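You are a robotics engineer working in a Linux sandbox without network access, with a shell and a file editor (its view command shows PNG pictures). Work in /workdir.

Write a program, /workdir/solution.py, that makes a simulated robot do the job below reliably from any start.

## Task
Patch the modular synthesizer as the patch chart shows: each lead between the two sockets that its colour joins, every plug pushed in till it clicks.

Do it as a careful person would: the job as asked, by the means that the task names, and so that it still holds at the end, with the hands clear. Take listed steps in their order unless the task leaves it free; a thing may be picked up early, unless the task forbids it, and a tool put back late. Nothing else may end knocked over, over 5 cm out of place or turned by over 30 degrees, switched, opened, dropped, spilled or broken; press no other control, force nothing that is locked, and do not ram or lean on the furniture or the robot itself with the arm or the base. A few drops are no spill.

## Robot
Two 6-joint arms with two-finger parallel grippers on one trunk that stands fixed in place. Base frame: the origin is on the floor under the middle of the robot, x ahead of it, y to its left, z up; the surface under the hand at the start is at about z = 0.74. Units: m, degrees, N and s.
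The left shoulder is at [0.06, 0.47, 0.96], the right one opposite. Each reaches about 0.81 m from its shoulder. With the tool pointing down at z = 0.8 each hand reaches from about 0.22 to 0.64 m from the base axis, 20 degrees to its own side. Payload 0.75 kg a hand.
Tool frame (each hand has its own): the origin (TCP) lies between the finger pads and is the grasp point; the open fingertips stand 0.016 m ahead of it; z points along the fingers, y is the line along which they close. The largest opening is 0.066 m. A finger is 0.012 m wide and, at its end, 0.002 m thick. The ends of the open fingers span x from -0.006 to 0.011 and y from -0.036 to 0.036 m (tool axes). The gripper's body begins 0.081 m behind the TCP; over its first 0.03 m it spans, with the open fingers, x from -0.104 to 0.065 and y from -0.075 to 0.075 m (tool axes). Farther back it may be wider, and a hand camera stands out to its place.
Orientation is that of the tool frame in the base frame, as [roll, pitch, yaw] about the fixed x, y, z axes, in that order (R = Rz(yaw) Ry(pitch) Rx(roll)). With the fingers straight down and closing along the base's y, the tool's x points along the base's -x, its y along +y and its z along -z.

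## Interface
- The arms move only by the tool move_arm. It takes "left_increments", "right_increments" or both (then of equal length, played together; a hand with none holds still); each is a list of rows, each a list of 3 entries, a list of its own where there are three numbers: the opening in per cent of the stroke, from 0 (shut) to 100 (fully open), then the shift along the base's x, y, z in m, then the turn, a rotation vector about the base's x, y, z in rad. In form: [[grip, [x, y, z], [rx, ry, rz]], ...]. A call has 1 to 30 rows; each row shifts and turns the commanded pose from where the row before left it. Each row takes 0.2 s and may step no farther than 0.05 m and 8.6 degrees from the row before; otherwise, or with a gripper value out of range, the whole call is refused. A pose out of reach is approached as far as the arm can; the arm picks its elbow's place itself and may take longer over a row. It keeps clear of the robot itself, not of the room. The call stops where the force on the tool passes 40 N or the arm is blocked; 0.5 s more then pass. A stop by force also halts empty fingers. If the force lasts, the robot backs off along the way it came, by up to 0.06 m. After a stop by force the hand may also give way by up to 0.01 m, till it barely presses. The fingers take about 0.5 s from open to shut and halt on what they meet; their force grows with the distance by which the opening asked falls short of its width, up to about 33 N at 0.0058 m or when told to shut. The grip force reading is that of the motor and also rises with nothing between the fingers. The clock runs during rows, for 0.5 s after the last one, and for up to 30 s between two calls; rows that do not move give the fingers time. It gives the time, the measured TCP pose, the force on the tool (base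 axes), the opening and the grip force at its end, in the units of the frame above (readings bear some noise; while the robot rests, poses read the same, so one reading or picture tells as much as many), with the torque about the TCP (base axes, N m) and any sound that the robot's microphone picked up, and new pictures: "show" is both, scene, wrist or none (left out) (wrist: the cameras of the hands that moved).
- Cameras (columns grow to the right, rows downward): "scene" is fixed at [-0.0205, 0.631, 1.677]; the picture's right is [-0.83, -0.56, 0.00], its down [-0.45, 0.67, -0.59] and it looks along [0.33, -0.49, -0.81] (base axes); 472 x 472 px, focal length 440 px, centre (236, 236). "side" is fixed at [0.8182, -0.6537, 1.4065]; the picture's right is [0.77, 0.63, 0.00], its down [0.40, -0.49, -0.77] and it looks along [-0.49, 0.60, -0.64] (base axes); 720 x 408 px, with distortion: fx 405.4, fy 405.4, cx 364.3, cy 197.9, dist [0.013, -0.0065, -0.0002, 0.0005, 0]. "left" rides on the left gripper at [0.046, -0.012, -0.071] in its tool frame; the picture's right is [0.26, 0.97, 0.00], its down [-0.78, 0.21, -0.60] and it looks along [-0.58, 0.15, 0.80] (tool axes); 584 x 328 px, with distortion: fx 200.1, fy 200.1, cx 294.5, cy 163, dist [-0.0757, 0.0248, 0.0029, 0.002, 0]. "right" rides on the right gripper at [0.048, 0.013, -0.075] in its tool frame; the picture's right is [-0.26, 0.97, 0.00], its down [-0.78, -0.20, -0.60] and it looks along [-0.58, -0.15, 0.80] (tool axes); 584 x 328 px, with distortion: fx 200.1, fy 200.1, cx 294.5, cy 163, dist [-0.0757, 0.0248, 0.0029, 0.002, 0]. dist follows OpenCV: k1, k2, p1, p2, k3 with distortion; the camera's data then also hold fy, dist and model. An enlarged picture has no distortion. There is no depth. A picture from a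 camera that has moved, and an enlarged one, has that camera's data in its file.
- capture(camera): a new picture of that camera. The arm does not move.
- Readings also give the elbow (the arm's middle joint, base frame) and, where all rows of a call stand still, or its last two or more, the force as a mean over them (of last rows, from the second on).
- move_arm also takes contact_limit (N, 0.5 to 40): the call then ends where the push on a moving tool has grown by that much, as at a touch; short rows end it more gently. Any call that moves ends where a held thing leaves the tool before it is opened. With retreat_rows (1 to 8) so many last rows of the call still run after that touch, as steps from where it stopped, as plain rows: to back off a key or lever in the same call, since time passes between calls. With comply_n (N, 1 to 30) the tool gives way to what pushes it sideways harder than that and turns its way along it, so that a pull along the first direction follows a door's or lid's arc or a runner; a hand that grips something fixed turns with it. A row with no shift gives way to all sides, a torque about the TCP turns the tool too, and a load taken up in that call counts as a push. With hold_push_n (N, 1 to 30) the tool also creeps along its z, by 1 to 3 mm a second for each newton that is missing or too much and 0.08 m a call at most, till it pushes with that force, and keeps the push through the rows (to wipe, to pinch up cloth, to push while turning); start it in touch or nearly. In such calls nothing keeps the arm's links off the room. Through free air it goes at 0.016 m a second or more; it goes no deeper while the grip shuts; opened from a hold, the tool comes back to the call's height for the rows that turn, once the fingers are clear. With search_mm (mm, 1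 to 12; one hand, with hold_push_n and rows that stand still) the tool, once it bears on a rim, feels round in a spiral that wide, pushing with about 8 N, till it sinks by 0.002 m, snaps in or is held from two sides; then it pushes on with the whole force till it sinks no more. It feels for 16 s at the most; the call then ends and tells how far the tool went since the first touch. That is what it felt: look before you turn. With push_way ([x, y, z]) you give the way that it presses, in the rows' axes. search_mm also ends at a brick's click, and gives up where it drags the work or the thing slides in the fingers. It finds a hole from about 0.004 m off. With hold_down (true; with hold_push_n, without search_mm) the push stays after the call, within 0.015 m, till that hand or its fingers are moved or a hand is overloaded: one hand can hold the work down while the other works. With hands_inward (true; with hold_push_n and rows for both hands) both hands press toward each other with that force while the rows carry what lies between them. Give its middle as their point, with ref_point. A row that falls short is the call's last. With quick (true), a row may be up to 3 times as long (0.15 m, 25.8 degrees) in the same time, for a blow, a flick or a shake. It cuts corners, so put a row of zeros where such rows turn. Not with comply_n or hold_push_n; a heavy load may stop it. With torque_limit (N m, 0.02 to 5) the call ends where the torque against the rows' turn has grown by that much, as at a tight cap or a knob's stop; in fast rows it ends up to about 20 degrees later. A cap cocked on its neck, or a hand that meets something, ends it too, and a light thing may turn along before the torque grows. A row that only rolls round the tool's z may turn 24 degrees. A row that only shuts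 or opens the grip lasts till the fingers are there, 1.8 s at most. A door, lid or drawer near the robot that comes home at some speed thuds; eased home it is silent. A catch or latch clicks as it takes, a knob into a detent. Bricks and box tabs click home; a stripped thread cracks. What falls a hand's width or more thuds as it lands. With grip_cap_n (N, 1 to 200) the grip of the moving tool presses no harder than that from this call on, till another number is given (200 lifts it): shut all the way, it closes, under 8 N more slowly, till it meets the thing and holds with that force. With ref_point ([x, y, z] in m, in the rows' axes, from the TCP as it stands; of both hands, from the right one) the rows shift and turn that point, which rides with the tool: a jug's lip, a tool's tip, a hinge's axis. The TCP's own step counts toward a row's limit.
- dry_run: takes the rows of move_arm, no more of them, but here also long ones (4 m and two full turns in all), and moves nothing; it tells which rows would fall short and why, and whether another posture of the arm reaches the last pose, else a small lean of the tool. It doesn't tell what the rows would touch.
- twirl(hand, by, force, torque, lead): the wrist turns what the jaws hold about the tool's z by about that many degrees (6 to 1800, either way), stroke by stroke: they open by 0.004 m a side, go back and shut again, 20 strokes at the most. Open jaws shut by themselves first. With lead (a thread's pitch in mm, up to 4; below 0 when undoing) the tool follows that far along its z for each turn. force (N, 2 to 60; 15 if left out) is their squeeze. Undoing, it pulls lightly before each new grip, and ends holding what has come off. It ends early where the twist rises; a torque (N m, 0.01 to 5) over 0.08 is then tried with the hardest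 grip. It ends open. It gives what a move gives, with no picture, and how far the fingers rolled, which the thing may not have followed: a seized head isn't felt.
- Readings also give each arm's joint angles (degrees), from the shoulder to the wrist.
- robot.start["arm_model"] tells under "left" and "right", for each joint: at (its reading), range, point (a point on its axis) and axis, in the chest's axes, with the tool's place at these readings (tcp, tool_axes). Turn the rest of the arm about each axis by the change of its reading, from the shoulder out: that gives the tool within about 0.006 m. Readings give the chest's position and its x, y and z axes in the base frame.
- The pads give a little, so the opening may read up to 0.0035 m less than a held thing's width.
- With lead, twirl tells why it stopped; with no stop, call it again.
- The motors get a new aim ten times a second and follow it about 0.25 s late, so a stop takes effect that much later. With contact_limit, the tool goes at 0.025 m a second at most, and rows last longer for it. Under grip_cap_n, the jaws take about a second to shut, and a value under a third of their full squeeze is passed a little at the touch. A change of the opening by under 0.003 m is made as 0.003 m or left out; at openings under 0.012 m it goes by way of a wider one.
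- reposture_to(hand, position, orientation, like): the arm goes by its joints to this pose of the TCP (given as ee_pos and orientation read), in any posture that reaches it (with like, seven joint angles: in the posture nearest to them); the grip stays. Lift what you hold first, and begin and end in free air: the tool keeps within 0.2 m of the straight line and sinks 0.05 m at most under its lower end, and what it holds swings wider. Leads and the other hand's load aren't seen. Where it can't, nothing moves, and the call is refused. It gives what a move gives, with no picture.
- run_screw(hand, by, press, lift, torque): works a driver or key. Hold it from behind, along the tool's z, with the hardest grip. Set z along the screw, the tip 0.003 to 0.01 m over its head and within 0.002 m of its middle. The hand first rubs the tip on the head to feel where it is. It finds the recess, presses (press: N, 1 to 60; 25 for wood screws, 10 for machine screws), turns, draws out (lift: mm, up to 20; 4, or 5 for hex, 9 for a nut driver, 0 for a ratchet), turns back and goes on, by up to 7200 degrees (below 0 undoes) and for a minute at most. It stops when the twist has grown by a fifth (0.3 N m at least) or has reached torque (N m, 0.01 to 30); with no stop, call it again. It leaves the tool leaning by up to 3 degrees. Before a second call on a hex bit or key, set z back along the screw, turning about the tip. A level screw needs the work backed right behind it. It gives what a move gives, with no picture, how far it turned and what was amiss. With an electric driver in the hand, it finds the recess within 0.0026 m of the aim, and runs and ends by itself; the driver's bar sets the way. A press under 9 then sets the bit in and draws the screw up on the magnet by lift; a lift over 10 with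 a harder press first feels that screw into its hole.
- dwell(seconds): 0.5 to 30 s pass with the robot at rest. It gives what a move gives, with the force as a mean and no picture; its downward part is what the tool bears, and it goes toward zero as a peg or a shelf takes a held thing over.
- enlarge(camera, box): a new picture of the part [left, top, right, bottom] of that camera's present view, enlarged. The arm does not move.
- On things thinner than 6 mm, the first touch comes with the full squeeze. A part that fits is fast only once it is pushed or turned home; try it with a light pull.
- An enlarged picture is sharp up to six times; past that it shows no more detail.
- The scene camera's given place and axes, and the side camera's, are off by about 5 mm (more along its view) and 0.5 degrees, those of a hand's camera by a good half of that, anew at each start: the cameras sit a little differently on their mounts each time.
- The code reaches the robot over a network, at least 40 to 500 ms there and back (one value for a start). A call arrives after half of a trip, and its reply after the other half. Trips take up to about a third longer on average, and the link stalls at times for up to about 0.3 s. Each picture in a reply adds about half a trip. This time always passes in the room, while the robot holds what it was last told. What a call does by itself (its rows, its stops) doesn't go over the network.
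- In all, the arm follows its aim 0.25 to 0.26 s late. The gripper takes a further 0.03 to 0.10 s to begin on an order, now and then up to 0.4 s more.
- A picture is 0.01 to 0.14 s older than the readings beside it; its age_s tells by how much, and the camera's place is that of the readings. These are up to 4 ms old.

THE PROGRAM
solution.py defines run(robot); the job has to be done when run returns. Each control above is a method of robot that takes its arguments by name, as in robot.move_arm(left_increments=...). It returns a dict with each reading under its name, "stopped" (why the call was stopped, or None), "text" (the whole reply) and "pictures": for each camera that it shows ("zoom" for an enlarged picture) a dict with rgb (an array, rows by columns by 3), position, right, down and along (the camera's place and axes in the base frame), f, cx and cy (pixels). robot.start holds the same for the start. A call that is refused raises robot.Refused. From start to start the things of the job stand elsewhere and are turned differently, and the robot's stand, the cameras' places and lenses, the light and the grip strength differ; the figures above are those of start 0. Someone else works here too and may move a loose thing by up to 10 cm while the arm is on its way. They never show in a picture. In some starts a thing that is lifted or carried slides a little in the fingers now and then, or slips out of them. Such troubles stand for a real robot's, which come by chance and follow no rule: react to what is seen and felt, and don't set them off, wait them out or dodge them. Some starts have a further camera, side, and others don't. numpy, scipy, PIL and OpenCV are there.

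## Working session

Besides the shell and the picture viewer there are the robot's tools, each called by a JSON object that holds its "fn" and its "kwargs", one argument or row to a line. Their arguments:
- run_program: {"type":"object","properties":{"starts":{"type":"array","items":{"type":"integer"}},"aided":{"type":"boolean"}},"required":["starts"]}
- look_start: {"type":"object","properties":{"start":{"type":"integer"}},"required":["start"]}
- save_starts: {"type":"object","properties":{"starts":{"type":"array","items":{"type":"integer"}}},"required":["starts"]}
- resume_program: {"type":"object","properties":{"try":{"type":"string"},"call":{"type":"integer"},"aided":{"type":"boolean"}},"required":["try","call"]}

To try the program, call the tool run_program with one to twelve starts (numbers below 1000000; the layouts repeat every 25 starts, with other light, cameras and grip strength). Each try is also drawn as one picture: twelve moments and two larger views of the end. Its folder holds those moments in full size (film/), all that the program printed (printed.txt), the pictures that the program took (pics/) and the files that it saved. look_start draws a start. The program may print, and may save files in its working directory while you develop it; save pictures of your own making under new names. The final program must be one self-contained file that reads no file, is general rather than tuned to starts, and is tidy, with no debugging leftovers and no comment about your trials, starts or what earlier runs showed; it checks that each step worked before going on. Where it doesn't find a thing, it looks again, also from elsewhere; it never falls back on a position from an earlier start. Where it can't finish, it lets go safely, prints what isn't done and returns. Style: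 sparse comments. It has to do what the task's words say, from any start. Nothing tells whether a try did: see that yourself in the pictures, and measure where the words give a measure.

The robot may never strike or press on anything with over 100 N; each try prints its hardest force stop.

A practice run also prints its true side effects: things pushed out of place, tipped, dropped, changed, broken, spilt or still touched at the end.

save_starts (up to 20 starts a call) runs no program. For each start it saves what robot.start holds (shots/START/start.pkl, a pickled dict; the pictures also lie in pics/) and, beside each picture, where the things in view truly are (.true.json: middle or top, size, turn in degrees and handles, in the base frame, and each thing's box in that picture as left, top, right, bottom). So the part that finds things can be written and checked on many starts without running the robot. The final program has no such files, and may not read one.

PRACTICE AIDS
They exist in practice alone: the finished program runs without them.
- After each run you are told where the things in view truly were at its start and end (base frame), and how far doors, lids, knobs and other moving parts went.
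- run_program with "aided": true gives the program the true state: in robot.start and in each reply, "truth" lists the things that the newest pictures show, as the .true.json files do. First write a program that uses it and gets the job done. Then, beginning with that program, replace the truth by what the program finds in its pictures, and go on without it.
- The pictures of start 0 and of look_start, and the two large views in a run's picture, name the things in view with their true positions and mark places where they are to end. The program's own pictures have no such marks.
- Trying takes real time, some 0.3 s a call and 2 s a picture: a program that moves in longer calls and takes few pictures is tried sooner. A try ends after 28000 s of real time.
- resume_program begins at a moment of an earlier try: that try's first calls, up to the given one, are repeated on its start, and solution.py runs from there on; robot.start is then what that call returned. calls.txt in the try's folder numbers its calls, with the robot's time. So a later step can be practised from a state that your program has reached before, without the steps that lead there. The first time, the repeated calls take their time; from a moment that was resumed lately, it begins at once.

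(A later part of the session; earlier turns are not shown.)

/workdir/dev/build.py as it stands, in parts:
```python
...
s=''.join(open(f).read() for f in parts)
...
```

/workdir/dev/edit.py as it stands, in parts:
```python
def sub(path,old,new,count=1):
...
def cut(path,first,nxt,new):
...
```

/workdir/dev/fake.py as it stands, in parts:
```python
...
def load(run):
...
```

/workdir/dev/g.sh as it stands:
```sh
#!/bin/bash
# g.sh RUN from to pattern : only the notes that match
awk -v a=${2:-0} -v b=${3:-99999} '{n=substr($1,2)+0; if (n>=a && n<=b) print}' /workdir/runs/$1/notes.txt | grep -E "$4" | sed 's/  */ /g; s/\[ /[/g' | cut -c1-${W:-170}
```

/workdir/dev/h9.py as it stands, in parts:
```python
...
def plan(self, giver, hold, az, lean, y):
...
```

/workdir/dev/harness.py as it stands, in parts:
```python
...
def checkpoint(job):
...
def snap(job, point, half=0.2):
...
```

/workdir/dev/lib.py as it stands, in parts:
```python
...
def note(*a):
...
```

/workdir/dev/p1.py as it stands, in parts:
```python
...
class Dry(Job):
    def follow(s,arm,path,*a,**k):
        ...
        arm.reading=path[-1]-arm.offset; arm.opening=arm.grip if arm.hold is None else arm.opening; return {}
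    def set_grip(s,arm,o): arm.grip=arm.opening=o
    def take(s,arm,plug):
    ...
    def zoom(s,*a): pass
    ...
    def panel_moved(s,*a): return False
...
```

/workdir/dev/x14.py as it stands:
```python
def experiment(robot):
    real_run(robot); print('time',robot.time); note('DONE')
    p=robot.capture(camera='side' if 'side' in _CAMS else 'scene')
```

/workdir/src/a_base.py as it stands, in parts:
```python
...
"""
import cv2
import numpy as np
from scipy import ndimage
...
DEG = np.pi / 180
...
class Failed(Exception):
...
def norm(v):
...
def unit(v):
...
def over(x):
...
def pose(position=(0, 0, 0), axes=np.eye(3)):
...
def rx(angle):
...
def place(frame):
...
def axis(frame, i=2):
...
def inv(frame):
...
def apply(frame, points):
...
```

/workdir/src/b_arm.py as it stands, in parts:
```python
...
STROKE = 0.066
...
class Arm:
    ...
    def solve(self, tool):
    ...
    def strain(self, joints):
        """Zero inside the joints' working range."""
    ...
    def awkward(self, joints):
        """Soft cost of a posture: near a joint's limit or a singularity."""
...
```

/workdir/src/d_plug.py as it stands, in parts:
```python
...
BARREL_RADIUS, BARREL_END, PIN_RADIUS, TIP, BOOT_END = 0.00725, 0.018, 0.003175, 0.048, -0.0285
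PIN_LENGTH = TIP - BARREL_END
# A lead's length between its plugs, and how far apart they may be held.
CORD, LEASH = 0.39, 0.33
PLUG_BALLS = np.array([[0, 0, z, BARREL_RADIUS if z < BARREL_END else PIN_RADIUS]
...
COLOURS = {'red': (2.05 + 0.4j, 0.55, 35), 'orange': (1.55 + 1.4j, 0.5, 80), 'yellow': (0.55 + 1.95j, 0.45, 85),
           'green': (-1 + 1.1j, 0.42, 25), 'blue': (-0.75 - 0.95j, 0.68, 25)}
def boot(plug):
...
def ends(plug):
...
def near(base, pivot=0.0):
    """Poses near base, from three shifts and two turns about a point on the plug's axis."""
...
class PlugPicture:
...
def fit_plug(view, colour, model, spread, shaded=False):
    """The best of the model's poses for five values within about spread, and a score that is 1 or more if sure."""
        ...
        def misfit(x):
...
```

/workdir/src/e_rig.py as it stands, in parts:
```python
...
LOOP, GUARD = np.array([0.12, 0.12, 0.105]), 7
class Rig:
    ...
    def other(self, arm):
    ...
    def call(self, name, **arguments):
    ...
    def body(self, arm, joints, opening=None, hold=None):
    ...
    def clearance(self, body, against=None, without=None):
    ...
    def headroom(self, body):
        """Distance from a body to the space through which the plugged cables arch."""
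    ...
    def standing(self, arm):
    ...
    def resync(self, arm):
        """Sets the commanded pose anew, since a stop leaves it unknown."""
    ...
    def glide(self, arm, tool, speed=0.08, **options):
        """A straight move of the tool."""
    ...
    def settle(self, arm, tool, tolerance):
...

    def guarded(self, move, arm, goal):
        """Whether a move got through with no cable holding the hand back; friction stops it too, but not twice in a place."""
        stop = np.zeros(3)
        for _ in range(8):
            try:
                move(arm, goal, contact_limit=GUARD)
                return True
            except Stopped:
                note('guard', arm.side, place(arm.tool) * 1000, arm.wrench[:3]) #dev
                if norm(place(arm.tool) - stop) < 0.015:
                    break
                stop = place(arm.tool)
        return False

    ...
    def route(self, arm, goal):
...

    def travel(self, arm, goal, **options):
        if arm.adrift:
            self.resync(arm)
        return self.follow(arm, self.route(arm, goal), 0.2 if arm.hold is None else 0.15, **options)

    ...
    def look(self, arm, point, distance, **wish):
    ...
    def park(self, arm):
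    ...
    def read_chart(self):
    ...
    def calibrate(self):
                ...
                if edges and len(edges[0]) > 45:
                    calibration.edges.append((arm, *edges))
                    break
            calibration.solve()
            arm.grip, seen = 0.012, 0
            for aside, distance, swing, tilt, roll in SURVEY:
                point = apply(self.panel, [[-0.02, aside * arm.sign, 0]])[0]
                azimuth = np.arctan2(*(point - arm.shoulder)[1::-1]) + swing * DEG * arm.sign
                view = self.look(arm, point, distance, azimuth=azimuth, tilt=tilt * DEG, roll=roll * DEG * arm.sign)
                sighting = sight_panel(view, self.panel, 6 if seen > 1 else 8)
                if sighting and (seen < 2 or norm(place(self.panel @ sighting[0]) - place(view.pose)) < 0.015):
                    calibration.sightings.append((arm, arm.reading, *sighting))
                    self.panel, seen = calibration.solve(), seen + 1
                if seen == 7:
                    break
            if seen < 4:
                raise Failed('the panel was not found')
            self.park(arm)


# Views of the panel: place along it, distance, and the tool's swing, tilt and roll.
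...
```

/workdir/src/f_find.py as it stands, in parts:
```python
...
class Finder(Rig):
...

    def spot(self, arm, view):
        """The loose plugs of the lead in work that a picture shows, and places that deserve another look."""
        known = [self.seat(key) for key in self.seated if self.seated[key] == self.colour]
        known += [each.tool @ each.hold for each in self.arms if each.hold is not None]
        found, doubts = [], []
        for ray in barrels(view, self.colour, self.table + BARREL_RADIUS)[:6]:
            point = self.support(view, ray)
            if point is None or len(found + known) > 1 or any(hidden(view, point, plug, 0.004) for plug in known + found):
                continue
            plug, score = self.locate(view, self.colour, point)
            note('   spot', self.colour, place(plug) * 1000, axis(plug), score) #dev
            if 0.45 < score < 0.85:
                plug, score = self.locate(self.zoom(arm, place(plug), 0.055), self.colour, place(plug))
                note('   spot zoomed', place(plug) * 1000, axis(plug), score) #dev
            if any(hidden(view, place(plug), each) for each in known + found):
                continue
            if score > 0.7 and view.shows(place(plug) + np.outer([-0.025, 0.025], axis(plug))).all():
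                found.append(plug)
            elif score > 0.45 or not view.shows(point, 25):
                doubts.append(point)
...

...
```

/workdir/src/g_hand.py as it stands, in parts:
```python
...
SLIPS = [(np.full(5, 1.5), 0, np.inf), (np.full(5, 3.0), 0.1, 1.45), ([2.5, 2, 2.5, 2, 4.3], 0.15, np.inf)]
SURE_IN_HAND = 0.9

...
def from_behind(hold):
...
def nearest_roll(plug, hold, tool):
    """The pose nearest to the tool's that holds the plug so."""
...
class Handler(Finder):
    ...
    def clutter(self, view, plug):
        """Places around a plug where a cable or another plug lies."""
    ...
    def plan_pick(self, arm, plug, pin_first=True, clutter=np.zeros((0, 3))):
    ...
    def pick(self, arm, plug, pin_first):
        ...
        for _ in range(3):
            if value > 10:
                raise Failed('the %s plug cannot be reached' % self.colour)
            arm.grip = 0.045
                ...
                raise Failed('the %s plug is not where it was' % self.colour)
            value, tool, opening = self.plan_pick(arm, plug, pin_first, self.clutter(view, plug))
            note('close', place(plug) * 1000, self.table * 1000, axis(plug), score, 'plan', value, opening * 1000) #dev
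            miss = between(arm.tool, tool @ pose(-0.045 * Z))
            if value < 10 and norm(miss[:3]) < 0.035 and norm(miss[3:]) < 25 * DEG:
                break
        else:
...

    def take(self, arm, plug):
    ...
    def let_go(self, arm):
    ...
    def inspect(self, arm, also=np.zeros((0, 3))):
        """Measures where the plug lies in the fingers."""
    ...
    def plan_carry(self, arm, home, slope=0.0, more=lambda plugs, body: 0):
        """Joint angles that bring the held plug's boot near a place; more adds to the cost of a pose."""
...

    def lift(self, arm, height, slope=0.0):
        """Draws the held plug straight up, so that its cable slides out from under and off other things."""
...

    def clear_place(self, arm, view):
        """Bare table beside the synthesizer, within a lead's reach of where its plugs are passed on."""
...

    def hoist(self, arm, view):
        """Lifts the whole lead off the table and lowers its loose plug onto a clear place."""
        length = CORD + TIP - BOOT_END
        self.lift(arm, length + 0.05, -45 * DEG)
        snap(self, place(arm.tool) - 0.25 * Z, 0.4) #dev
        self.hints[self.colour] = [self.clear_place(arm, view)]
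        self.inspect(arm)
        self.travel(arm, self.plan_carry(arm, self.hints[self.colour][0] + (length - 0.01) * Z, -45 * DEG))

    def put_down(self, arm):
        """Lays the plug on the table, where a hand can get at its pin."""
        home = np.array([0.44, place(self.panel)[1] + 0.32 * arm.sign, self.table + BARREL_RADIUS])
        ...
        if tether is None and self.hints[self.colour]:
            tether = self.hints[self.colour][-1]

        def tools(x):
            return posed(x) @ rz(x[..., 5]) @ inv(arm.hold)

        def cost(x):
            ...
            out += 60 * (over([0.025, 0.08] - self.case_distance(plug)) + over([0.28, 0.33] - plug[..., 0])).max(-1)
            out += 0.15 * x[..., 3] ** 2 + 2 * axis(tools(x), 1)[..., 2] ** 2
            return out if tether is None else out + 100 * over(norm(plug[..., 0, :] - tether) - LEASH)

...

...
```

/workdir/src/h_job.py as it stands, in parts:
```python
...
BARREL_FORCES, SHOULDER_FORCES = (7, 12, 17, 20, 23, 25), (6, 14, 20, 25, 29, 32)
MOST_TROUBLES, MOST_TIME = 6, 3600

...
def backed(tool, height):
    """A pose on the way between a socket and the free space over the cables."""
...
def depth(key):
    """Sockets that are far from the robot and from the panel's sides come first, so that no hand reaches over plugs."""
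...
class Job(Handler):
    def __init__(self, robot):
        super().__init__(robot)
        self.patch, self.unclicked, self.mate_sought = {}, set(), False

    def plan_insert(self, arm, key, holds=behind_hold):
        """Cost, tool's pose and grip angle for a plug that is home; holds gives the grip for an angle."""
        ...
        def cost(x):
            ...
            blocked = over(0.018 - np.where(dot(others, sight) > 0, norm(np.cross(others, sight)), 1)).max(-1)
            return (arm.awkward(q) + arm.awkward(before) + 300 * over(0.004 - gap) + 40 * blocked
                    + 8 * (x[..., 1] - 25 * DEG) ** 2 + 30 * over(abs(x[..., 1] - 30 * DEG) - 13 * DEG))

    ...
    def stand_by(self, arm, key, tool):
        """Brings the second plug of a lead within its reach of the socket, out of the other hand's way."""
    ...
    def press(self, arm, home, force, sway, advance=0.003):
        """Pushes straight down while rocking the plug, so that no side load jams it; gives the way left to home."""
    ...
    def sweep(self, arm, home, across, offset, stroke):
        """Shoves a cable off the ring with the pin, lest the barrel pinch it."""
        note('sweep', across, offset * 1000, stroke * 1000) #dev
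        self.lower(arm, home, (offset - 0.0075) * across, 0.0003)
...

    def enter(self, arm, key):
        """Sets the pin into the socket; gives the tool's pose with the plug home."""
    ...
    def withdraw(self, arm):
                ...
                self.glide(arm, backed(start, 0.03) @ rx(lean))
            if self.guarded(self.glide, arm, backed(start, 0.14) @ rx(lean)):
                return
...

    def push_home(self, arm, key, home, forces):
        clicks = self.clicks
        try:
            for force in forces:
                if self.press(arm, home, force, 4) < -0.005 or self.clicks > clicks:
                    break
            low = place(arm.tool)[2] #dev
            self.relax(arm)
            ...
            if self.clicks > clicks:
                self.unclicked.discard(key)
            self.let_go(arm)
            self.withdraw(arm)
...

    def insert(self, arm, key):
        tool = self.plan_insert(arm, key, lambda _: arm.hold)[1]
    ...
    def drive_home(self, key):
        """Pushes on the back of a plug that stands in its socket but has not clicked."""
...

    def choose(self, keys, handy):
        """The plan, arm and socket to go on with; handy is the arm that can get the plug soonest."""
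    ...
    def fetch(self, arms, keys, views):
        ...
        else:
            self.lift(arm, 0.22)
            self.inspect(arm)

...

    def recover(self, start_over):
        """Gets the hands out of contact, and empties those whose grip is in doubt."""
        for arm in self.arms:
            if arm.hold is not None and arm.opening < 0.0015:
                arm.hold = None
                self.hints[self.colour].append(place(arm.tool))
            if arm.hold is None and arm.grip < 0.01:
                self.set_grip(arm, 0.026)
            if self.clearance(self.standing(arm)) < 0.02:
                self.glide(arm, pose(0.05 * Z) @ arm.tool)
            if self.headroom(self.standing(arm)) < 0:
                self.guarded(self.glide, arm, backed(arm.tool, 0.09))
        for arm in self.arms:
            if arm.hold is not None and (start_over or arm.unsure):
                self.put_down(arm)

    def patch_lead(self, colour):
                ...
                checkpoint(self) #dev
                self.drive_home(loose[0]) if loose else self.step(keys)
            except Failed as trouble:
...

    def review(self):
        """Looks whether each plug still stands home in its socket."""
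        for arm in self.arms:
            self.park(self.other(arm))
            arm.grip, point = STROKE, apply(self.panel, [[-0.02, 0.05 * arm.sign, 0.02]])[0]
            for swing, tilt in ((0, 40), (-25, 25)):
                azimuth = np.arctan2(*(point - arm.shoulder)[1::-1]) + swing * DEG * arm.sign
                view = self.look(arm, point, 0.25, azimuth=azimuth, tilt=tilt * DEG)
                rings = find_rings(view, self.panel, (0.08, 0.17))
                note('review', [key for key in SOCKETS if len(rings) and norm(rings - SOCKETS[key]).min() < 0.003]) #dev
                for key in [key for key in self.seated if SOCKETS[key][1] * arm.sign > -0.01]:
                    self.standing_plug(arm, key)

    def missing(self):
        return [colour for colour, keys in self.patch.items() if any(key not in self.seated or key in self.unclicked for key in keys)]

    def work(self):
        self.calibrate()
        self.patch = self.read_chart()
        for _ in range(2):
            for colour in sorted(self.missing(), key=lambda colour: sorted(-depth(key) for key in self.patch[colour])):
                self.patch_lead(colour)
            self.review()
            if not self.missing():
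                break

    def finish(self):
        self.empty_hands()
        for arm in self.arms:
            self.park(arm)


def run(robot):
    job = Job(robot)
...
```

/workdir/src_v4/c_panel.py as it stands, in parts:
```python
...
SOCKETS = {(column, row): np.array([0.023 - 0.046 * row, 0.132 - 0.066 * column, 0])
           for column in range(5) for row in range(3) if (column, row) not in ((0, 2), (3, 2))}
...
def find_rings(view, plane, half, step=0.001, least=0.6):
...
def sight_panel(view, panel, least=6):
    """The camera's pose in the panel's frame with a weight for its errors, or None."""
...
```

```bash
cd /workdir/dev; export OMP_NUM_THREADS=1 OPENBLAS_NUM_THREADS=1; python3 map25.py; W=150 ./g.sh 019_start4 0 9999 'TROUBLE|guard|find ' | tail -32; python3 - <<'E'
import json,glob
t=json.load(open(glob.glob('/workdir/shots/4/pics/*scene*.true.json')[0]))
t=t if isinstance(t,list) else t.get('things',t)
for x in t:
    if 'plug' not in x.get('name',''): print({k:v for k,v in x.items() if k!='box'})
E
```

```text
[534 1178s] find orange [0.62 0.02 0.75] [array([620.59, 14.11, 747.41])] 0
[542 1191s] TROUBLE the left hand missed the plug
[545 1194s] guard left [582.98 57.75 859.35] [-9.2 6.5 1.3]
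[546 1196s] guard left [582.12 58.34 858.62] [-4.7 2.8 -1.1]
[548 1198s] find orange [0.62 0.02 0.75] [array([620.97, 14.21, 747.44])] 0
[555 1211s] TROUBLE the left hand missed the plug
[558 1214s] guard left [586.08 56.07 862.37] [-9.1 7.1 0.2]
[559 1215s] guard left [585.83 57.04 859.55] [-0.9 0.3 0.1]
[588 1248s] find orange [0.62 0.02 0.75] [array([619.7 , 14.77, 747.44])] 0
[596 1261s] TROUBLE the left hand missed the plug
[599 1264s] guard left [584.71 57.89 862.79] [-8.9 7.2 -0.1]
[600 1266s] guard left [582.28 59.57 858.76] [-4.4 2. -0.7]
[602 1270s] find orange [0.62 0.02 0.75] [array([620.7 , 14.5 , 747.47])] 0
[610 1283s] TROUBLE the left hand missed the plug
[613 1286s] guard left [584.59 58.56 864.17] [-9.2 6.8 1. ]
[614 1287s] guard left [582.87 59.88 860.64] [-3.1 4. -0.2]
[616 1291s] find orange [0.62 0.02 0.75] [array([621.02, 14.29, 747.43])] 0
[624 1304s] TROUBLE the left hand missed the plug
[627 1307s] guard left [583.48 55.79 865.4 ] [-9.2 6. 1. ]
[628 1308s] guard left [582.6 57.51 862.82] [-6.3 4.7 -0.6]
[630 1312s] find orange [0.62 0.02 0.75] [array([620.88, 14.22, 747.32])] 0
[638 1325s] TROUBLE the left hand missed the plug
[641 1328s] guard left [583.23 52.26 863.81] [-5.8 4.4 1.5]
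[642 1330s] guard left [581.41 52.98 862.01] [-0.7 1. 0.6]
[644 1334s] find orange [0.62 0.02 0.75] [array([620. , 14.22, 747.46])] 0
[652 1347s] TROUBLE the left hand missed the plug
[655 1350s] guard left [584.31 57.9 862.57] [-7.8 5.3 1.5]
[656 1351s] guard left [583.65 58.38 860.35] [-2.3 1.8 -0.8]
[658 1355s] find orange [0.62 0.02 0.75] [array([619.99, 14.78, 747.49])] 0
[666 1369s] TROUBLE the left hand missed the plug
[669 1372s] guard left [584.51 56.5 863.53] [-5.7 3.5 0.5]
[670 1373s] guard left [581.61 58.07 859.93] [-5.7 5. 0. ]
{'name': 'red synthesizer lead', 'centre': [0.423, -0.407, 0.743], 'corners': [[0.326, -0.412, 0.742], [0.335, -0.439, 0.742], [0.536, -0.407, 0.747], [0.527, -0.364, 0.747]], 'top_z': 0.747}
{'name': 'yellow synthesizer lead', 'centre': [0.438, 0.31, 0.743], 'corners': [[0.345, 0.328, 0.747], [0.533, 0.251, 0.747], [0.55, 0.293, 0.747], [0.356, 0.361, 0.743]], 'top_z': 0.747}
{'name': 'blue synthesizer lead', 'centre': [0.457, -0.542, 0.743], 'corners': [[0.361, -0.553, 0.742], [0.367, -0.584, 0.742], [0.569, -0.531, 0.747], [0.557, -0.489, 0.747]], 'top_z': 0.747}
{'name': 'green synthesizer lead', 'centre': [0.374, 0.301, 0.744], 'corners': [[0.282, 0.276, 0.742], [0.292, 0.248, 0.742], [0.485, 0.323, 0.747], [0.467, 0.363, 0.748]], 'top_z': 0.748}
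{'name': 'orange synthesizer lead', 'centre': [0.494, 0.094, 0.743], 'corners': [[0.4, 0.108, 0.742], [0.597, 0.04, 0.747], [0.603, 0.084, 0.747], [0.41, 0.142, 0.742]], 'top_z': 0.747}
{'name': 'modular amplifier knob', 'centre': [0.495, -0.227, 0.807], 'handles': [[0.495, -0.227, 0.81]], 'moves': 'turns', 'axis': [0.0, 0.0, -1.0], 'pivot': [0.495, -0.227, 0.8], 'now': -0.0, 'shut_open': [-135.0, 135.0]}
```

View /workdir/view/m1.png

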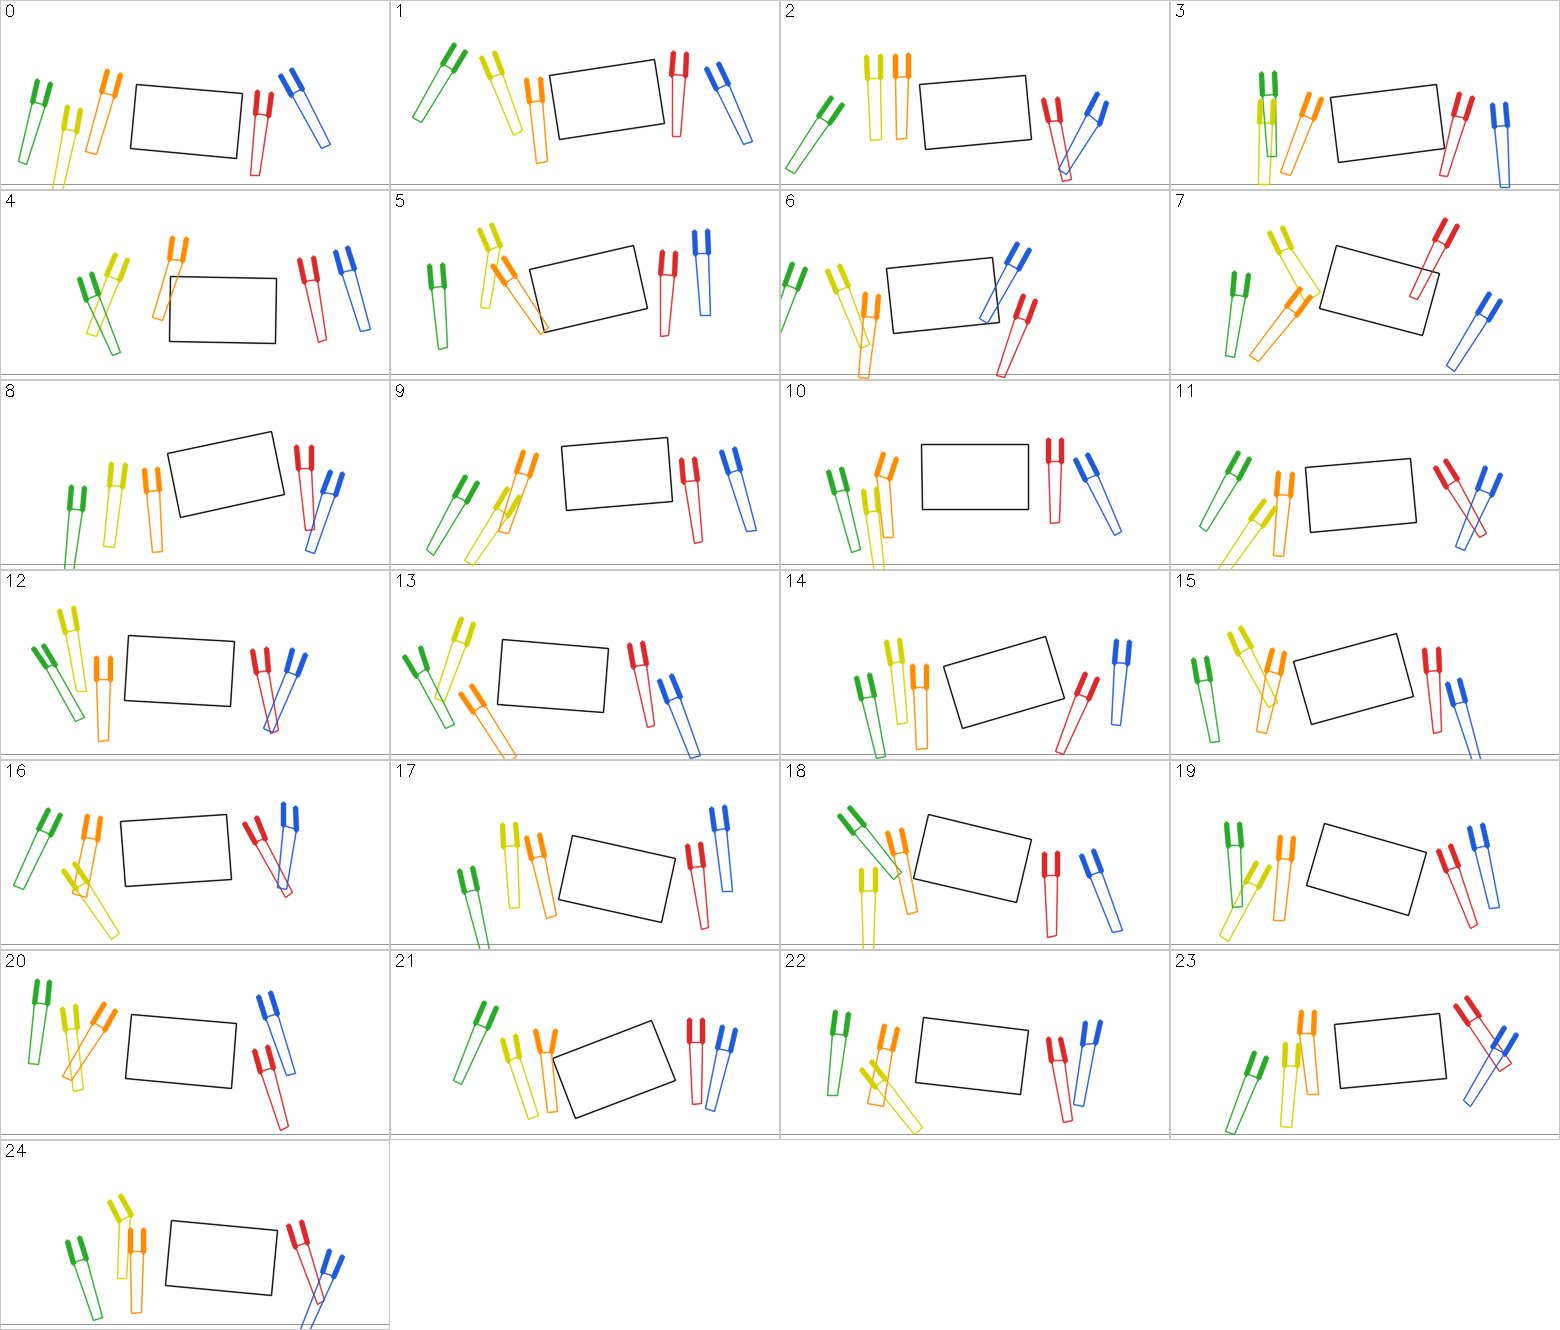

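```bash
cd /workdir/dev; export OMP_NUM_THREADS=1 OPENBLAS_NUM_THREADS=1; W=150 ./g.sh 019_start4 455 545 'TROUBLE|guard|find |close|gripped|carry|put down' | head -30; for r in 4 6 7; do TOL=0.0008 python3 tr.py 019_start$r "modular synth" | cut -c1-400; done; python3 - <<'E'
from lib import *
st,L=load('019_start4')
names={}
for n,k,r in L[:40]:
    for t in r.get('truth') or []: names[t['name']]=t
for n,t in names.items():
    if 'plug' not in n and 'lead' not in n and 'knob' not in n: print({k:v for k,v in t.items() if k!='box'})
E
```

```text
[471 1072s] find orange [0.62 0.04 0.75] [array([625.51, 33.65, 747.47]), array([631.96, 77.57, 747.41])] 0
[473 1077s] close [631.8 79.41 747.94] 740.07 [0.99 -0.12 0.03] 1.13 plan 2.36 14.00
[477 1083s] gripped left 4.80 [30.25 2.34 -6.88]
[479 1085s] carry left [599.88 83.46 1256.57] [-44.71 33.02 -11.31] [-7.1 -28.82 -29.82] 0.44 [-34.54 35.82 29.53 7.24 39.52 -33.56]
[480 1090s] guard left [666.07 76.64 859.4 ] [3.4 -1.7 0.4]
[482 1092s] guard left [668.14 75.44 875.92] [4.3 -2.7 0.3]
[484 1095s] guard left [667.65 76.64 874.84] [-1.1 1.4 0.1]
[484 1095s] TROUBLE the orange lead is caught
[486 1096s] guard left [666.73 76.95 871.38] [-6. 4.4 -0.4]
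[487 1097s] guard left [666.31 77.24 871.26] [-8.1 6.1 0.9]
[487 1097s] put down left [425.9 194.52 749.35] [24.93 0.15 3.81] 1.19
[493 1114s] find orange [0.62 0.04 0.75] [array([619.49, 14.2 , 747.49])] 0
[495 1118s] close [621.15 15.36 747.99] 740.07 [0.89 -0.45 0.03] 1.11 plan 8.29 27.00
[499 1124s] gripped left 0.00 [-5.61 -0.8 34.98]
[501 1127s] TROUBLE the left hand missed the plug
[504 1130s] guard left [586.6 59.27 867.37] [-9.6 6.6 0.2]
[505 1132s] guard left [584.07 60.54 863.75] [-4.5 3.1 -1.2]
[507 1135s] find orange [0.62 0.02 0.75] [array([620.12, 14.25, 747.48])] 0
[509 1139s] close [621.81 14.04 748.09] 740.07 [0.89 -0.45 0.04] 1.11 plan 8.44 27.00
[512 1144s] gripped left 0.00 [-4.26 -0.22 36.72]
[514 1148s] TROUBLE the left hand missed the plug
[517 1151s] guard left [586.32 56.59 867. ] [-8.9 7.1 0.6]
[518 1152s] guard left [583.99 58.18 864.08] [-2.7 2.7 0.3]
[520 1156s] find orange [0.62 0.02 0.75] [array([619.76, 14.63, 747.44])] 0
[522 1160s] close [620.89 15.29 747.9 ] 740.07 [0.89 -0.45 0.03] 1.12 plan 8.50 27.00
[526 1166s] gripped left 0.00 [-4.54 -0.12 32.31]
[528 1169s] TROUBLE the left hand missed the plug
[531 1172s] guard left [585.64 53.76 864.13] [-7.5 5.6 0.4]
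[532 1174s] guard left [583.86 55.63 861.86] [-2.1 1.9 -0.4]
[534 1178s] find orange [0.62 0.02 0.75] [array([620.59, 14.11, 747.41])] 0
17 modula [434 -94 771] -91.0 0 | 
1 modula [482 107 771] -84.0 0 | 
1 modula [498 -48 771] -105.0 0 | 
{'name': 'modular synthesizer', 'centre': [0.434, -0.094, 0.771], 'size': [0.354, 0.216, 0.062], 'yaw': -91.0, 'tilt': 0, 'foot_top_z': [0.74, 0.802]}
```

```bash
cd /workdir; cp -r src src_v5; cd dev; cat > ed1.py <<'E'
from edit import *
sub('a_base.py','import cv2\n','from contextlib import suppress\n\nimport cv2\n')
sub('d_plug.py','CORD, LEASH = 0.39, 0.33','CORD, LEASH = 0.45, 0.34')
# ---- rig
cut('e_rig.py','    def guarded(','    def set_grip(','''    def guarded(self, arm, tool):
        """Whether a glide got through with no cable holding the hand back; friction stops it too, but not twice in a place."""
        stop = np.zeros(3)
        for _ in range(8):
            try:
                self.glide(arm, tool, contact_limit=GUARD)
                return True
            except Stopped:
                note('guard', arm.side, place(arm.tool) * 1000, arm.wrench[:3]) #dev
                if norm(place(arm.tool) - stop) < 0.015:
                    break
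                stop = place(arm.tool)
        return False

''')
sub('e_rig.py','''    def travel(self, arm, goal, **options):
        if arm.adrift:
            self.resync(arm)
        return self.follow(arm, self.route(arm, goal), 0.2 if arm.hold is None else 0.15, **options)''','''    def travel(self, arm, goal, speed=None, **options):
        if arm.adrift:
            self.resync(arm)
        return self.follow(arm, self.route(arm, goal), speed or (0.2 if arm.hold is None else 0.15), **options)''')
sub('e_rig.py','''                view = self.look(arm, point, distance, azimuth=azimuth, tilt=tilt * DEG, roll=roll * DEG * arm.sign)
                sighting = sight_panel(view, self.panel, 6 if seen > 1 else 8)
''','''                try:
                    view = self.look(arm, point, distance, azimuth=azimuth, tilt=tilt * DEG, roll=roll * DEG * arm.sign)
                except Unreachable:
                    continue
                sighting = sight_panel(view, self.panel, 6 if seen > 1 else 8)
''')
sub('e_rig.py','''                raise Failed('the panel was not found')
            self.park(arm)
''','''                raise Failed('the panel was not found')
            self.park(arm)
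        note('calibrated', np.sort(abs(calibration.misfit(calibration.values)[28:28 + 6 * len(calibration.sightings)]))[[-1, -5, -15]]) #dev
''')
# ---- finder
sub('f_find.py','''    def spot(self, arm, view):''','''    def raised(self, view, plug):
        """A loose plug's pose allowing for its lying on another, which its size in a close picture tells."""
        ray = unit(place(plug) - place(view.pose))
        higher, _ = fit_plug(view, self.colour, lambda x: pose(x[..., :1] * ray / ray[2]) @ near(plug)(x[..., :5] * [0, 1, 1, 1, 1]),
                             [0.012, 0.003, 0.006, 0.1, 0.2])
        note('raised', (ends(higher) - ends(plug))[:, 2] * 1000) #dev
        return higher if (ends(higher) - ends(plug))[:, 2].mean() > 0.007 else plug

    def spot(self, arm, view):''')
# ---- handler
sub('g_hand.py','''            if value > 10:
                raise''','''            if value > WORST_PICK:
                raise''')
sub('g_hand.py','if value < 10 and','if value < WORST_PICK and')
sub('g_hand.py','SURE_IN_HAND = 0.9','SURE_IN_HAND, WORST_PICK = 0.9, 6.5')
sub('g_hand.py','''            value, tool, opening = self.plan_pick(arm, plug, pin_first, self.clutter(view, plug))
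''','''            plug = self.raised(view, plug)
            value, tool, opening = self.plan_pick(arm, plug, pin_first, self.clutter(view, plug))
''')
cut('g_hand.py','    def lift(','    def clear_place(','')
cut('g_hand.py','    def hoist(','    def put_down(','''    def hoist(self, arm, view):
        """Lifts the whole lead off the table, out from under other things, and lowers its loose plug onto a clear place."""
        length, plug = CORD + TIP - BOOT_END, arm.tool @ arm.hold
        middle = boot(plug) - 0.12 * axis(plug)
        self.travel(arm, self.plan_carry(arm, np.r_[max(middle[0], 0.38), middle[1], self.table + length + 0.04], -70 * DEG), 0.09)
        snap(self, place(arm.tool) - 0.3 * Z, 0.45) #dev
        self.hints[self.colour] = [self.clear_place(arm, view)]
        self.inspect(arm)
        self.travel(arm, self.plan_carry(arm, self.hints[self.colour][0] + (length - 0.01) * Z, -60 * DEG))

''')
sub('g_hand.py','''            tether = self.hints[self.colour][-1]
''','''            tether = self.hints[self.colour][-1]
        others = [hint for colour in COLOURS if colour not in (self.colour, *self.seated.values()) for hint in self.hints[colour]]
''')
sub('g_hand.py','''            out += 0.15 * x[..., 3] ** 2 + 2 * axis(tools(x), 1)[..., 2] ** 2
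''','''            out += sum(20 * over(0.08 - norm(plug - hint).min(-1)) for hint in others)
            out += 0.15 * x[..., 3] ** 2 + 2 * axis(tools(x), 1)[..., 2] ** 2
''')
# ---- job
sub('h_job.py','MOST_TROUBLES, MOST_TIME = 6, 3600','MOST_TROUBLES, MOST_TIME = 6, 2400')
sub('h_job.py','''            return (arm.awkward(q) + arm.awkward(before) + 300''','''            spare = arm.strain(arm.solve(tools(x - [0, 5 * DEG])))
            return (arm.awkward(q) + arm.awkward(before) + 8 * spare + 300''')
sub('h_job.py','''        note('sweep', across''','''        strokes = np.linspace(0, stroke, 12)
        tools = pose(np.outer(strokes, across) + (PIN_LENGTH + 0.006) * Z) @ home
        free = self.clearance(self.body(arm, arm.solve(tools), hold=arm.hold)) > 0.001
        stroke = strokes[np.r_[free[1:], False].argmin()]
        note('sweep', across''')
sub('h_job.py','self.guarded(self.glide, arm, backed(start, 0.14) @ rx(lean))','self.guarded(arm, backed(start, 0.14) @ rx(lean))')
sub('h_job.py','''        clicks = self.clicks
        try:
            for force in forces:
                if self.press(arm, home, force, 4) < -0.005 or self.clicks > clicks:
                    break
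''','''        clicks, left = self.clicks, np.inf
        try:
            for force in forces + 3 * forces[-1:]:
                before, left = left, self.press(arm, home, force, 4)
                if self.clicks > clicks or left < -0.005 or force == forces[-1] and before - left < 0.0007:
                    break
''')
cut('h_job.py','    def insert(','    def choose(','''    def approach(self, arm, tool):
        """Goes to the free space over a socket; false if the synthesizer turns out to have moved."""
        above = arm.solve(backed(tool, 0.145))
        if self.panel_moved(arm, self.view(arm, self.travel(arm, above, show='wrist'))):
            return False
        if abs(above - arm.joints).max() > 0.1:
            self.travel(arm, above)
        return True

    def insert(self, arm, key):
        tool = self.plan_insert(arm, key, lambda _: arm.hold)[1]
        if self.other(arm).hold is None:
            self.park(self.other(arm))
        else:
            self.stand_by(self.other(arm), key, tool)
        if not self.approach(arm, tool):
            return
        self.inspect(arm)
        if from_behind(arm.hold):
            self.glide(arm, pose((PIN_LENGTH + 0.014) * Z) @ nearest_roll(self.seat(key), arm.hold, tool))
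            checkpoint(self) #dev
            home = self.enter(arm, key)
            self.seated[key], self.unclicked[key] = self.colour, 0
            self.push_home(arm, key, home, BARREL_FORCES)

    def standing_plug(self, arm, key):
        """How far a plug stands out of its socket, with the picture's score."""
        view, seat = self.zoom(arm, ends(self.seat(key)), 0.025), self.seat(key)
        plug, score = fit_plug(view, self.seated[key], near(seat @ pose(-0.008 * Z)), [0.002, 0.002, 0.03, 0.05, 0.05], True)
        note('stands', key, place(inv(seat) @ plug) * 1000, score) #dev
        return place(plug - seat)[2], score

    def unseat(self, key):
        self.hints[self.seated.pop(key)].append(place(self.seat(key)))
        self.unclicked.pop(key, None)

    def mend(self, key):
        """Pushes on the back of a plug that has not clicked; if that was in vain before, draws it out to begin anew."""
        holds = behind_hold if self.unclicked[key] else shoulder_hold
        plans = [(self.plan_insert(arm, key, holds), arm) for arm in self.arms if arm.hold is None]
        (_, home, _), arm = min(plans, key=lambda plan: plan[0][0])
        if self.other(arm).hold is None:
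            self.park(self.other(arm))
        arm.grip = 0.03
        if not self.approach(arm, home):
            return
        self.glide(arm, backed(home, 0.055))
        height, score = self.standing_plug(arm, key)
        if score < 0.7 or height > PIN_LENGTH - 0.002:
            self.unseat(key)
            raise Failed('the plug does not stand in its socket')
        on_plug = pose((max(height, 0) + 0.003 * (holds is shoulder_hold)) * Z) @ home
        self.glide(arm, on_plug, 0.04)
        self.settle(arm, on_plug, 0.0015)
        if holds is shoulder_hold:
            self.set_grip(arm, 0)
            note('on boot', arm.opening * 1000) #dev
            self.unclicked[key] += 1
            return self.push_home(arm, key, home, SHOULDER_FORCES)
        self.take(arm, pose(max(height, 0) * Z) @ self.seat(key))
        self.unseat(key)
        self.glide(arm, pose((PIN_LENGTH + 0.014) * Z) @ arm.tool, 0.03)
        raise Failed('the plug did not click')

''')
sub('h_job.py','self.patch, self.unclicked, self.mate_sought = {}, set(), False','''self.patch, self.mate_sought = {}, False
        # The sockets whose plugs have not clicked, with the number of further pushes that they got.
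        self.unclicked = {}''')
sub('h_job.py','''                self.unclicked.discard(key)
            self.let_go(arm)''','''                del self.unclicked[key]
            self.let_go(arm)''')
sub('h_job.py','''            self.lift(arm, 0.22)
''','''            self.travel(arm, self.plan_carry(arm, np.r_[boot(arm.tool @ arm.hold)[:2], self.table + 0.22]), 0.1)
''')
cut('h_job.py','    def recover(','        for arm in self.arms:\n            if arm.hold is not None and (start','''    def recover(self, start_over):
        """Gets the hands out of contact, and empties those whose grip is in doubt."""
        self.call('dwell', seconds=0.5)
        for arm in self.arms:
            if arm.hold is not None and arm.opening < 0.0015:
                arm.hold = None
                self.hints[self.colour].append(place(arm.tool))
            if arm.hold is None and arm.grip < 0.01:
                self.set_grip(arm, 0.026)
            with suppress(Unreachable):
                if self.clearance(self.standing(arm)) < 0.02:
                    self.glide(arm, pose(0.04 * Z) @ arm.tool)
            with suppress(Unreachable):
                if min(self.clearance(self.standing(arm)) - 0.02, self.headroom(self.standing(arm))) < 0:
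                    self.glide(arm, backed(arm.tool, 0.09), 0.05)
''')
sub('h_job.py','self.drive_home(loose[0])','self.mend(loose[0])')
cut('h_job.py','    def review(','    def missing(','''    def review(self):
        """Looks whether each plug still stands home in its socket."""
        sightings = {key: (0, 0) for key in self.seated}
        for arm in self.arms:
            self.park(self.other(arm))
            arm.grip, point = STROKE, apply(self.panel, [[-0.02, 0.05 * arm.sign, 0.02]])[0]
            for swing, tilt in ((0, 40), (-25, 25)):
                azimuth = np.arctan2(*(point - arm.shoulder)[1::-1]) + swing * DEG * arm.sign
                view = self.look(arm, point, 0.25, azimuth=azimuth, tilt=tilt * DEG)
                self.panel_moved(arm, view) if False else None #dev
                rings = find_rings(view, self.panel, (0.08, 0.17))
                note('review', [key for key in SOCKETS if len(rings) and norm(rings - SOCKETS[key]).min() < 0.003]) #dev
                for key in [key for key in self.seated if SOCKETS[key][1] * arm.sign > -0.01]:
                    if len(rings) and norm(rings - SOCKETS[key]).min() < 0.003:
                        self.unseat(key)
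                    elif sightings[key][0] < 1.2 or sightings[key][1] > 0.0035:
                        sightings[key] = max(sightings[key], self.standing_plug(arm, key)[::-1])
        for key in self.seated:
            if sightings[key][0] > 1.1 and sightings[key][1] > 0.005:
                self.unclicked.setdefault(key, 0)

''')
sub('h_job.py','''                self.panel_moved(arm, view) if False else None #dev
''','')
cut('h_job.py','    def work(','    def finish(','''    def work(self):
        for _ in range(3):
            try:
                self.calibrate()
                self.patch = self.read_chart()
                break
            except Failed as trouble:
                print('Looking again: %s.' % trouble)
                note('TROUBLE', trouble) #dev
        for _ in range(3):
            for colour in sorted(self.missing(), key=lambda colour: sorted(-depth(key) for key in self.patch[colour])):
                self.patch_lead(colour)
            self.review()
            if not self.missing():
                break

''')
E
python3 ed1.py; cd ..; python3 dev/build.py dev/x14.py; cat dev/p1.py; grep -n "lift(" src/*
```

```text
1957 lines
from lay import *
import time
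# offline dry check of the planners and the step logic on the layouts
class Dry(Job):
    def follow(s,arm,path,*a,**k):
        b=s.body(arm,path,hold=arm.hold); g=s.clearance(b,s.standing(s.other(arm))); h=s.headroom(b)
        if g.min()<-0.004 or (h.min()<-0.005 and min(h[0],h[-1])>0): s.log.append(f'{arm.side[0]}{g.min()*1000:.0f}/{h.min()*1000:.0f}')
        t=s.other_end(arm)
        if t is not None and arm.hold is not None:
            r=norm(boot(arm.forward(path)@arm.hold)-t).max()
            if r>0.35 and r>norm(boot(arm.tool@arm.hold)-t)+0.005: s.log.append(f'T{r*1000:.0f}')
        arm.reading=path[-1]-arm.offset; arm.opening=arm.grip if arm.hold is None else arm.opening; return {}
    def set_grip(s,arm,o): arm.grip=arm.opening=o
    def take(s,arm,plug):
        arm.hold=inv(arm.tool)@plug; arm.opening=0.0047 if grip_place(arm.hold)>0.02 else 0.0137; s.log.append(f'[{arm.side[0]} {grip_angle(arm.hold)/DEG:.0f} {grip_place(arm.hold)*1000:.0f}]')
    def inspect(s,*a): pass
    def zoom(s,*a): pass
    def view(s,*a): pass
    def panel_moved(s,*a): return False
    def clutter(s,*a): return np.zeros((0,3))
    def locate(s,v,c,g): return s.target,1
    def find(s,arms,views=0):
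        s.hints[s.colour]=[place(p) for p in s.P[s.colour]]; return list(s.P[s.colour]),s.left.lens
    def pick(s,arm,plug,by_pin):
        s.target=plug; Job.pick(s,arm,plug,by_pin); s.P[s.colour]=[p for p in s.P[s.colour] if p is not plug]
    def hoist(s,arm,view):
        Job.hoist(s,arm,view); p=s.hints[s.colour][0]; d=unit((p-s.ready_place(arm))*[1,1,0])
        s.P[s.colour]=[facing(p-0.048*d+0.003*Z,d)]
    def put_down(s,arm):
        h=arm.hold; s.log.append('PUTDOWN'); Job.put_down(s,arm); s.P[s.colour].append(facing([*s.hints[s.colour][-1][:2],s.table+BARREL_RADIUS],X))
    def enter(s,arm,key): s.log.append(str(key).replace(' ','')); return nearest_roll(s.seat(key),arm.hold,arm.tool)
    def press(s,arm,home,*a): arm.reading=arm.solve(home)-arm.offset; s.clicks+=1; return 0
    def relax(s,arm): pass
    def plan_handover(s,g,h):
        r=Job.plan_handover(s,g,h)
        if r[0]>0.8: s.log.append(f'H{r[0]:.1f}')
        return r
import lib; lib.fit_plug=lambda v,c,model,*a: (model(np.zeros(5)),2); lib.snap=lambda *a:0; lib.checkpoint=lambda *a:0
PATCH={'blue':[(1,2),(2,0)],'red':[(0,0),(1,0)],'yellow':[(0,1),(3,0)],'green':[(2,2),(4,0)],'orange':[(3,1),(4,1)]}
def dry(s):
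    J,P,_=layout(s); J.__class__=Dry; J.P=P; J.patch=PATCH; return J
if __name__=='__main__':
  for s in map(int,sys.argv[1:]):
    J=dry(s); print('layout',s,place(J.panel),round(np.arctan2(J.panel[1,0],J.panel[0,0])/DEG))
    for c in PATCH:
        if len(J.P.get(c,[]))<2: J.seated.update({k:c for k in PATCH[c]}); continue
        J.log=[]; t=time.time(); J.patch_lead(c); print('  ',c[0],round(time.time()-t),' '.join(J.log),flush=True)
```

```bash
cd /workdir/dev; export OMP_NUM_THREADS=1 OPENBLAS_NUM_THREADS=1; sed -i 's/    def locate(s,v,c,g): return s.target,1/    def locate(s,v,c,g): return s.target,1\n    def raised(s,v,p): return p/' p1.py; (python3 p1.py 4 6 7 21 > /tmp/a.txt 2>&1 &); python3 p1.py 0 2 12 16 2>&1 | cut -c1-150; sleep 10; cut -c1-150 /tmp/a.txt
```

```text
layout 0 [0.43 0.03 0.8 ] -5
   b 6 [r -87 34] [l 25 -0] [r -90 33] (2,0) [l 23 -0] (1,2)
   r 6 [r -89 33] [l 24 -0] [r -91 34] (1,0) [l 22 -0] (0,0)
   y 8 [l -86 34] [r 25 -0] [l -91 -8] (3,0) [r -80 35] [l 23 -0] (0,1)
   g 8 [l -85 34] [r 25 -0] [l -91 34] (2,2) [r 23 -0] (4,0)
   o 7 [l -86 33] [r 24 -0] [l -91 35] (3,1) [r 23 -0] (4,1)
layout 2 [ 0.46 -0.    0.8 ] 5
   b 6 [r -87 34] [l 25 -0] [r -90 33] (2,0) [l 23 -0] (1,2)
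   r 6 [r -87 34] [l 25 -0] [r -92 33] (1,0) [l 23 -0] (0,0)
   y 7 [l -85 33] [r 25 -0] [l -91 33] (3,0) [r 38 -1] (0,1)
   g 7 [l -86 33] [r 25 -0] [l -92 35] (2,2) [r 24 -0] (4,0)
   o 7 [l -80 33] [r 24 -0] [l -89 34] (3,1) [r 22 -0] (4,1)
layout 12 [0.5  0.05 0.8 ] -3
   b 6 [r -87 34] [l 25 -0] [r -92 33] (2,0) [l 22 -0] (1,2)
   r 6 [r -85 34] [l 25 -0] [r -92 33] (1,0) [l 24 -0] (0,0)
   y 8 [l -77 33] H1.4 [r 25 -0] [l -92 -9] (3,0) [r -80 35] [l 22 -0] (0,1)
   g 8 [l -86 34] [r 25 -0] [l -92 34] (2,2) [r 25 -0] (4,0)
   o 7 [l -85 34] [r 25 -0] [l -92 33] (3,1) [r 25 -0] (4,1)
layout 16 [0.53 0.06 0.8 ] 4
   b 5 [r -78 33] H0.9 [l 25 -0] [r -91 35] (2,0) [l 23 -0] (1,2)
   r 6 [r -75 34] H1.1 [l 25 -0] [r -91 33] (1,0) [l 24 -0] (0,0)
   y 8 [l -87 34] [r 33 -1] [l -92 -10] (3,0) [r -80 35] [l 23 -0] (0,1)
   g 7 [l -83 33] [r 27 -0] [l -93 34] (2,2) [r 25 -0] (4,0)
   o 7 [l -84 34] [r 25 -0] [l -91 34] (3,1) [r 25 -0] (4,1)
layout 4 [ 0.43 -0.09  0.8 ] -1
   b 6 [r -86 34] H0.9 [l 34 -1] [r -88 33] (2,0) [l 25 -0] (1,2)
   r 7 [r -84 35] [l 25 -0] [r -91 34] (1,0) [l 25 -0] (0,0)
   y 8 [l -87 35] [r 23 -0] [l -92 34] (3,0) [r 25 -0] (0,1)
   g 7 [l -85 34] [r 23 -0] [l -92 35] (2,2) [r 23 -0] (4,0)
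orange lead: the plug cannot be passed on as the left hand holds it
Traceback (most recent call last):
  File "<string>", line 764, in call
AttributeError: 'Stub' object has no attribute 'dwell'

During handling of the above exception, another exception occurred:

Traceback (most recent call last):
  File "/workdir/dev/p1.py", line 48, in <module>
    J.log=[]; t=time.time(); J.patch_lead(c); print('  ',c[0],round(time.time()-t),' '.join(J.log),flush=True)
                             ~~~~~~~~~~~~^^^
  File "<string>", line 1786, in patch_lead
  File "<string>", line 1760, in recover
  File "<string>", line 765, in call
AttributeError: 'Stub' object has no attribute 'Refused'
```

```bash
cd /workdir/dev; export OMP_NUM_THREADS=1 OPENBLAS_NUM_THREADS=1; sed -i 's/    def raised(s,v,p): return p/    def raised(s,v,p): return p\n    def call(s,*a,**k): pass/' p1.py; (python3 p1.py 4 6 > /tmp/a.txt 2>&1 &); python3 p1.py 7 21 2>&1 | cut -c1-150; sleep 15; cut -c1-150 /tmp/a.txt | tail -9
```

```text
layout 7 [ 0.5  -0.05  0.8 ] -15
   b 5 [r -88 34] [l 37 -1] [r -89 35] (2,0) [l 25 -0] (1,2)
red lead: the plug cannot be passed on as the right hand holds it
   r 9 [r -59 31] H3.6 PUTDOWN [r -86 34] [l 26 -0] [r -92 34] (1,0) [l 25 -0] (0,0)
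   y 8 [l -69 32] H2.4 [r 25 -0] [l -89 -8] (3,0) [r -80 35] [l 25 -0] (0,1)
   g 8 [l -81 35] [r 25 -0] [l -91 35] (2,2) [r 22 -0] (4,0)
   o 8 [l -88 33] [r 23 -0] [l -89 34] (3,1) [r 22 -0] (4,1)
layout 21 [ 0.43 -0.1   0.8 ] 21
   b 6 [r -84 35] H1.2 [l 33 -1] [r -92 34] (2,0) [l 25 -0] (1,2)
   r 6 [r -87 34] [l 25 -0] [r -91 33] (1,0) [l 24 -0] (0,0)
   y 8 [l -89 34] [r 23 -0] [l -90 33] (3,0) [r 25 -0] (0,1)
   g 7 [l -84 33] [r 23 -0] [l -89 35] (2,2) [r 22 -0] (4,0)
   o 8 [l -88 34] [r 23 -0] [l -92 35] (3,1) [r 23 -0] (4,1)
orange lead: the plug cannot be passed on as the left hand holds it
   o 13 [l -52 29] H4.0 PUTDOWN [l -88 34] [r 23 -0] [l -91 34] (3,1) [r 23 -0] (4,1)
layout 6 [0.48 0.11 0.8 ] 6
blue lead: the plug cannot be passed on as the right hand holds it
   b 8 [r -65 32] H2.9 PUTDOWN [r -84 35] [l 25 -0] [r -91 33] (2,0) [l 22 -0] (1,2)
   r 6 [r -88 34] [l 23 -0] [r -92 34] (1,0) [l 23 -0] (0,0)
   y 8 [l -86 35] H0.8 [r 33 -1] [l -90 -9] (3,0) [r -80 35] [l 23 -0] (0,1)
   g 7 [l -88 33] [r 29 -0] [l -90 34] (2,2) [r 25 -0] (4,0)
   o 7 [l -87 34] [r 25 -0] [l -91 35] (3,1) [r 25 -0] (4,1)
```

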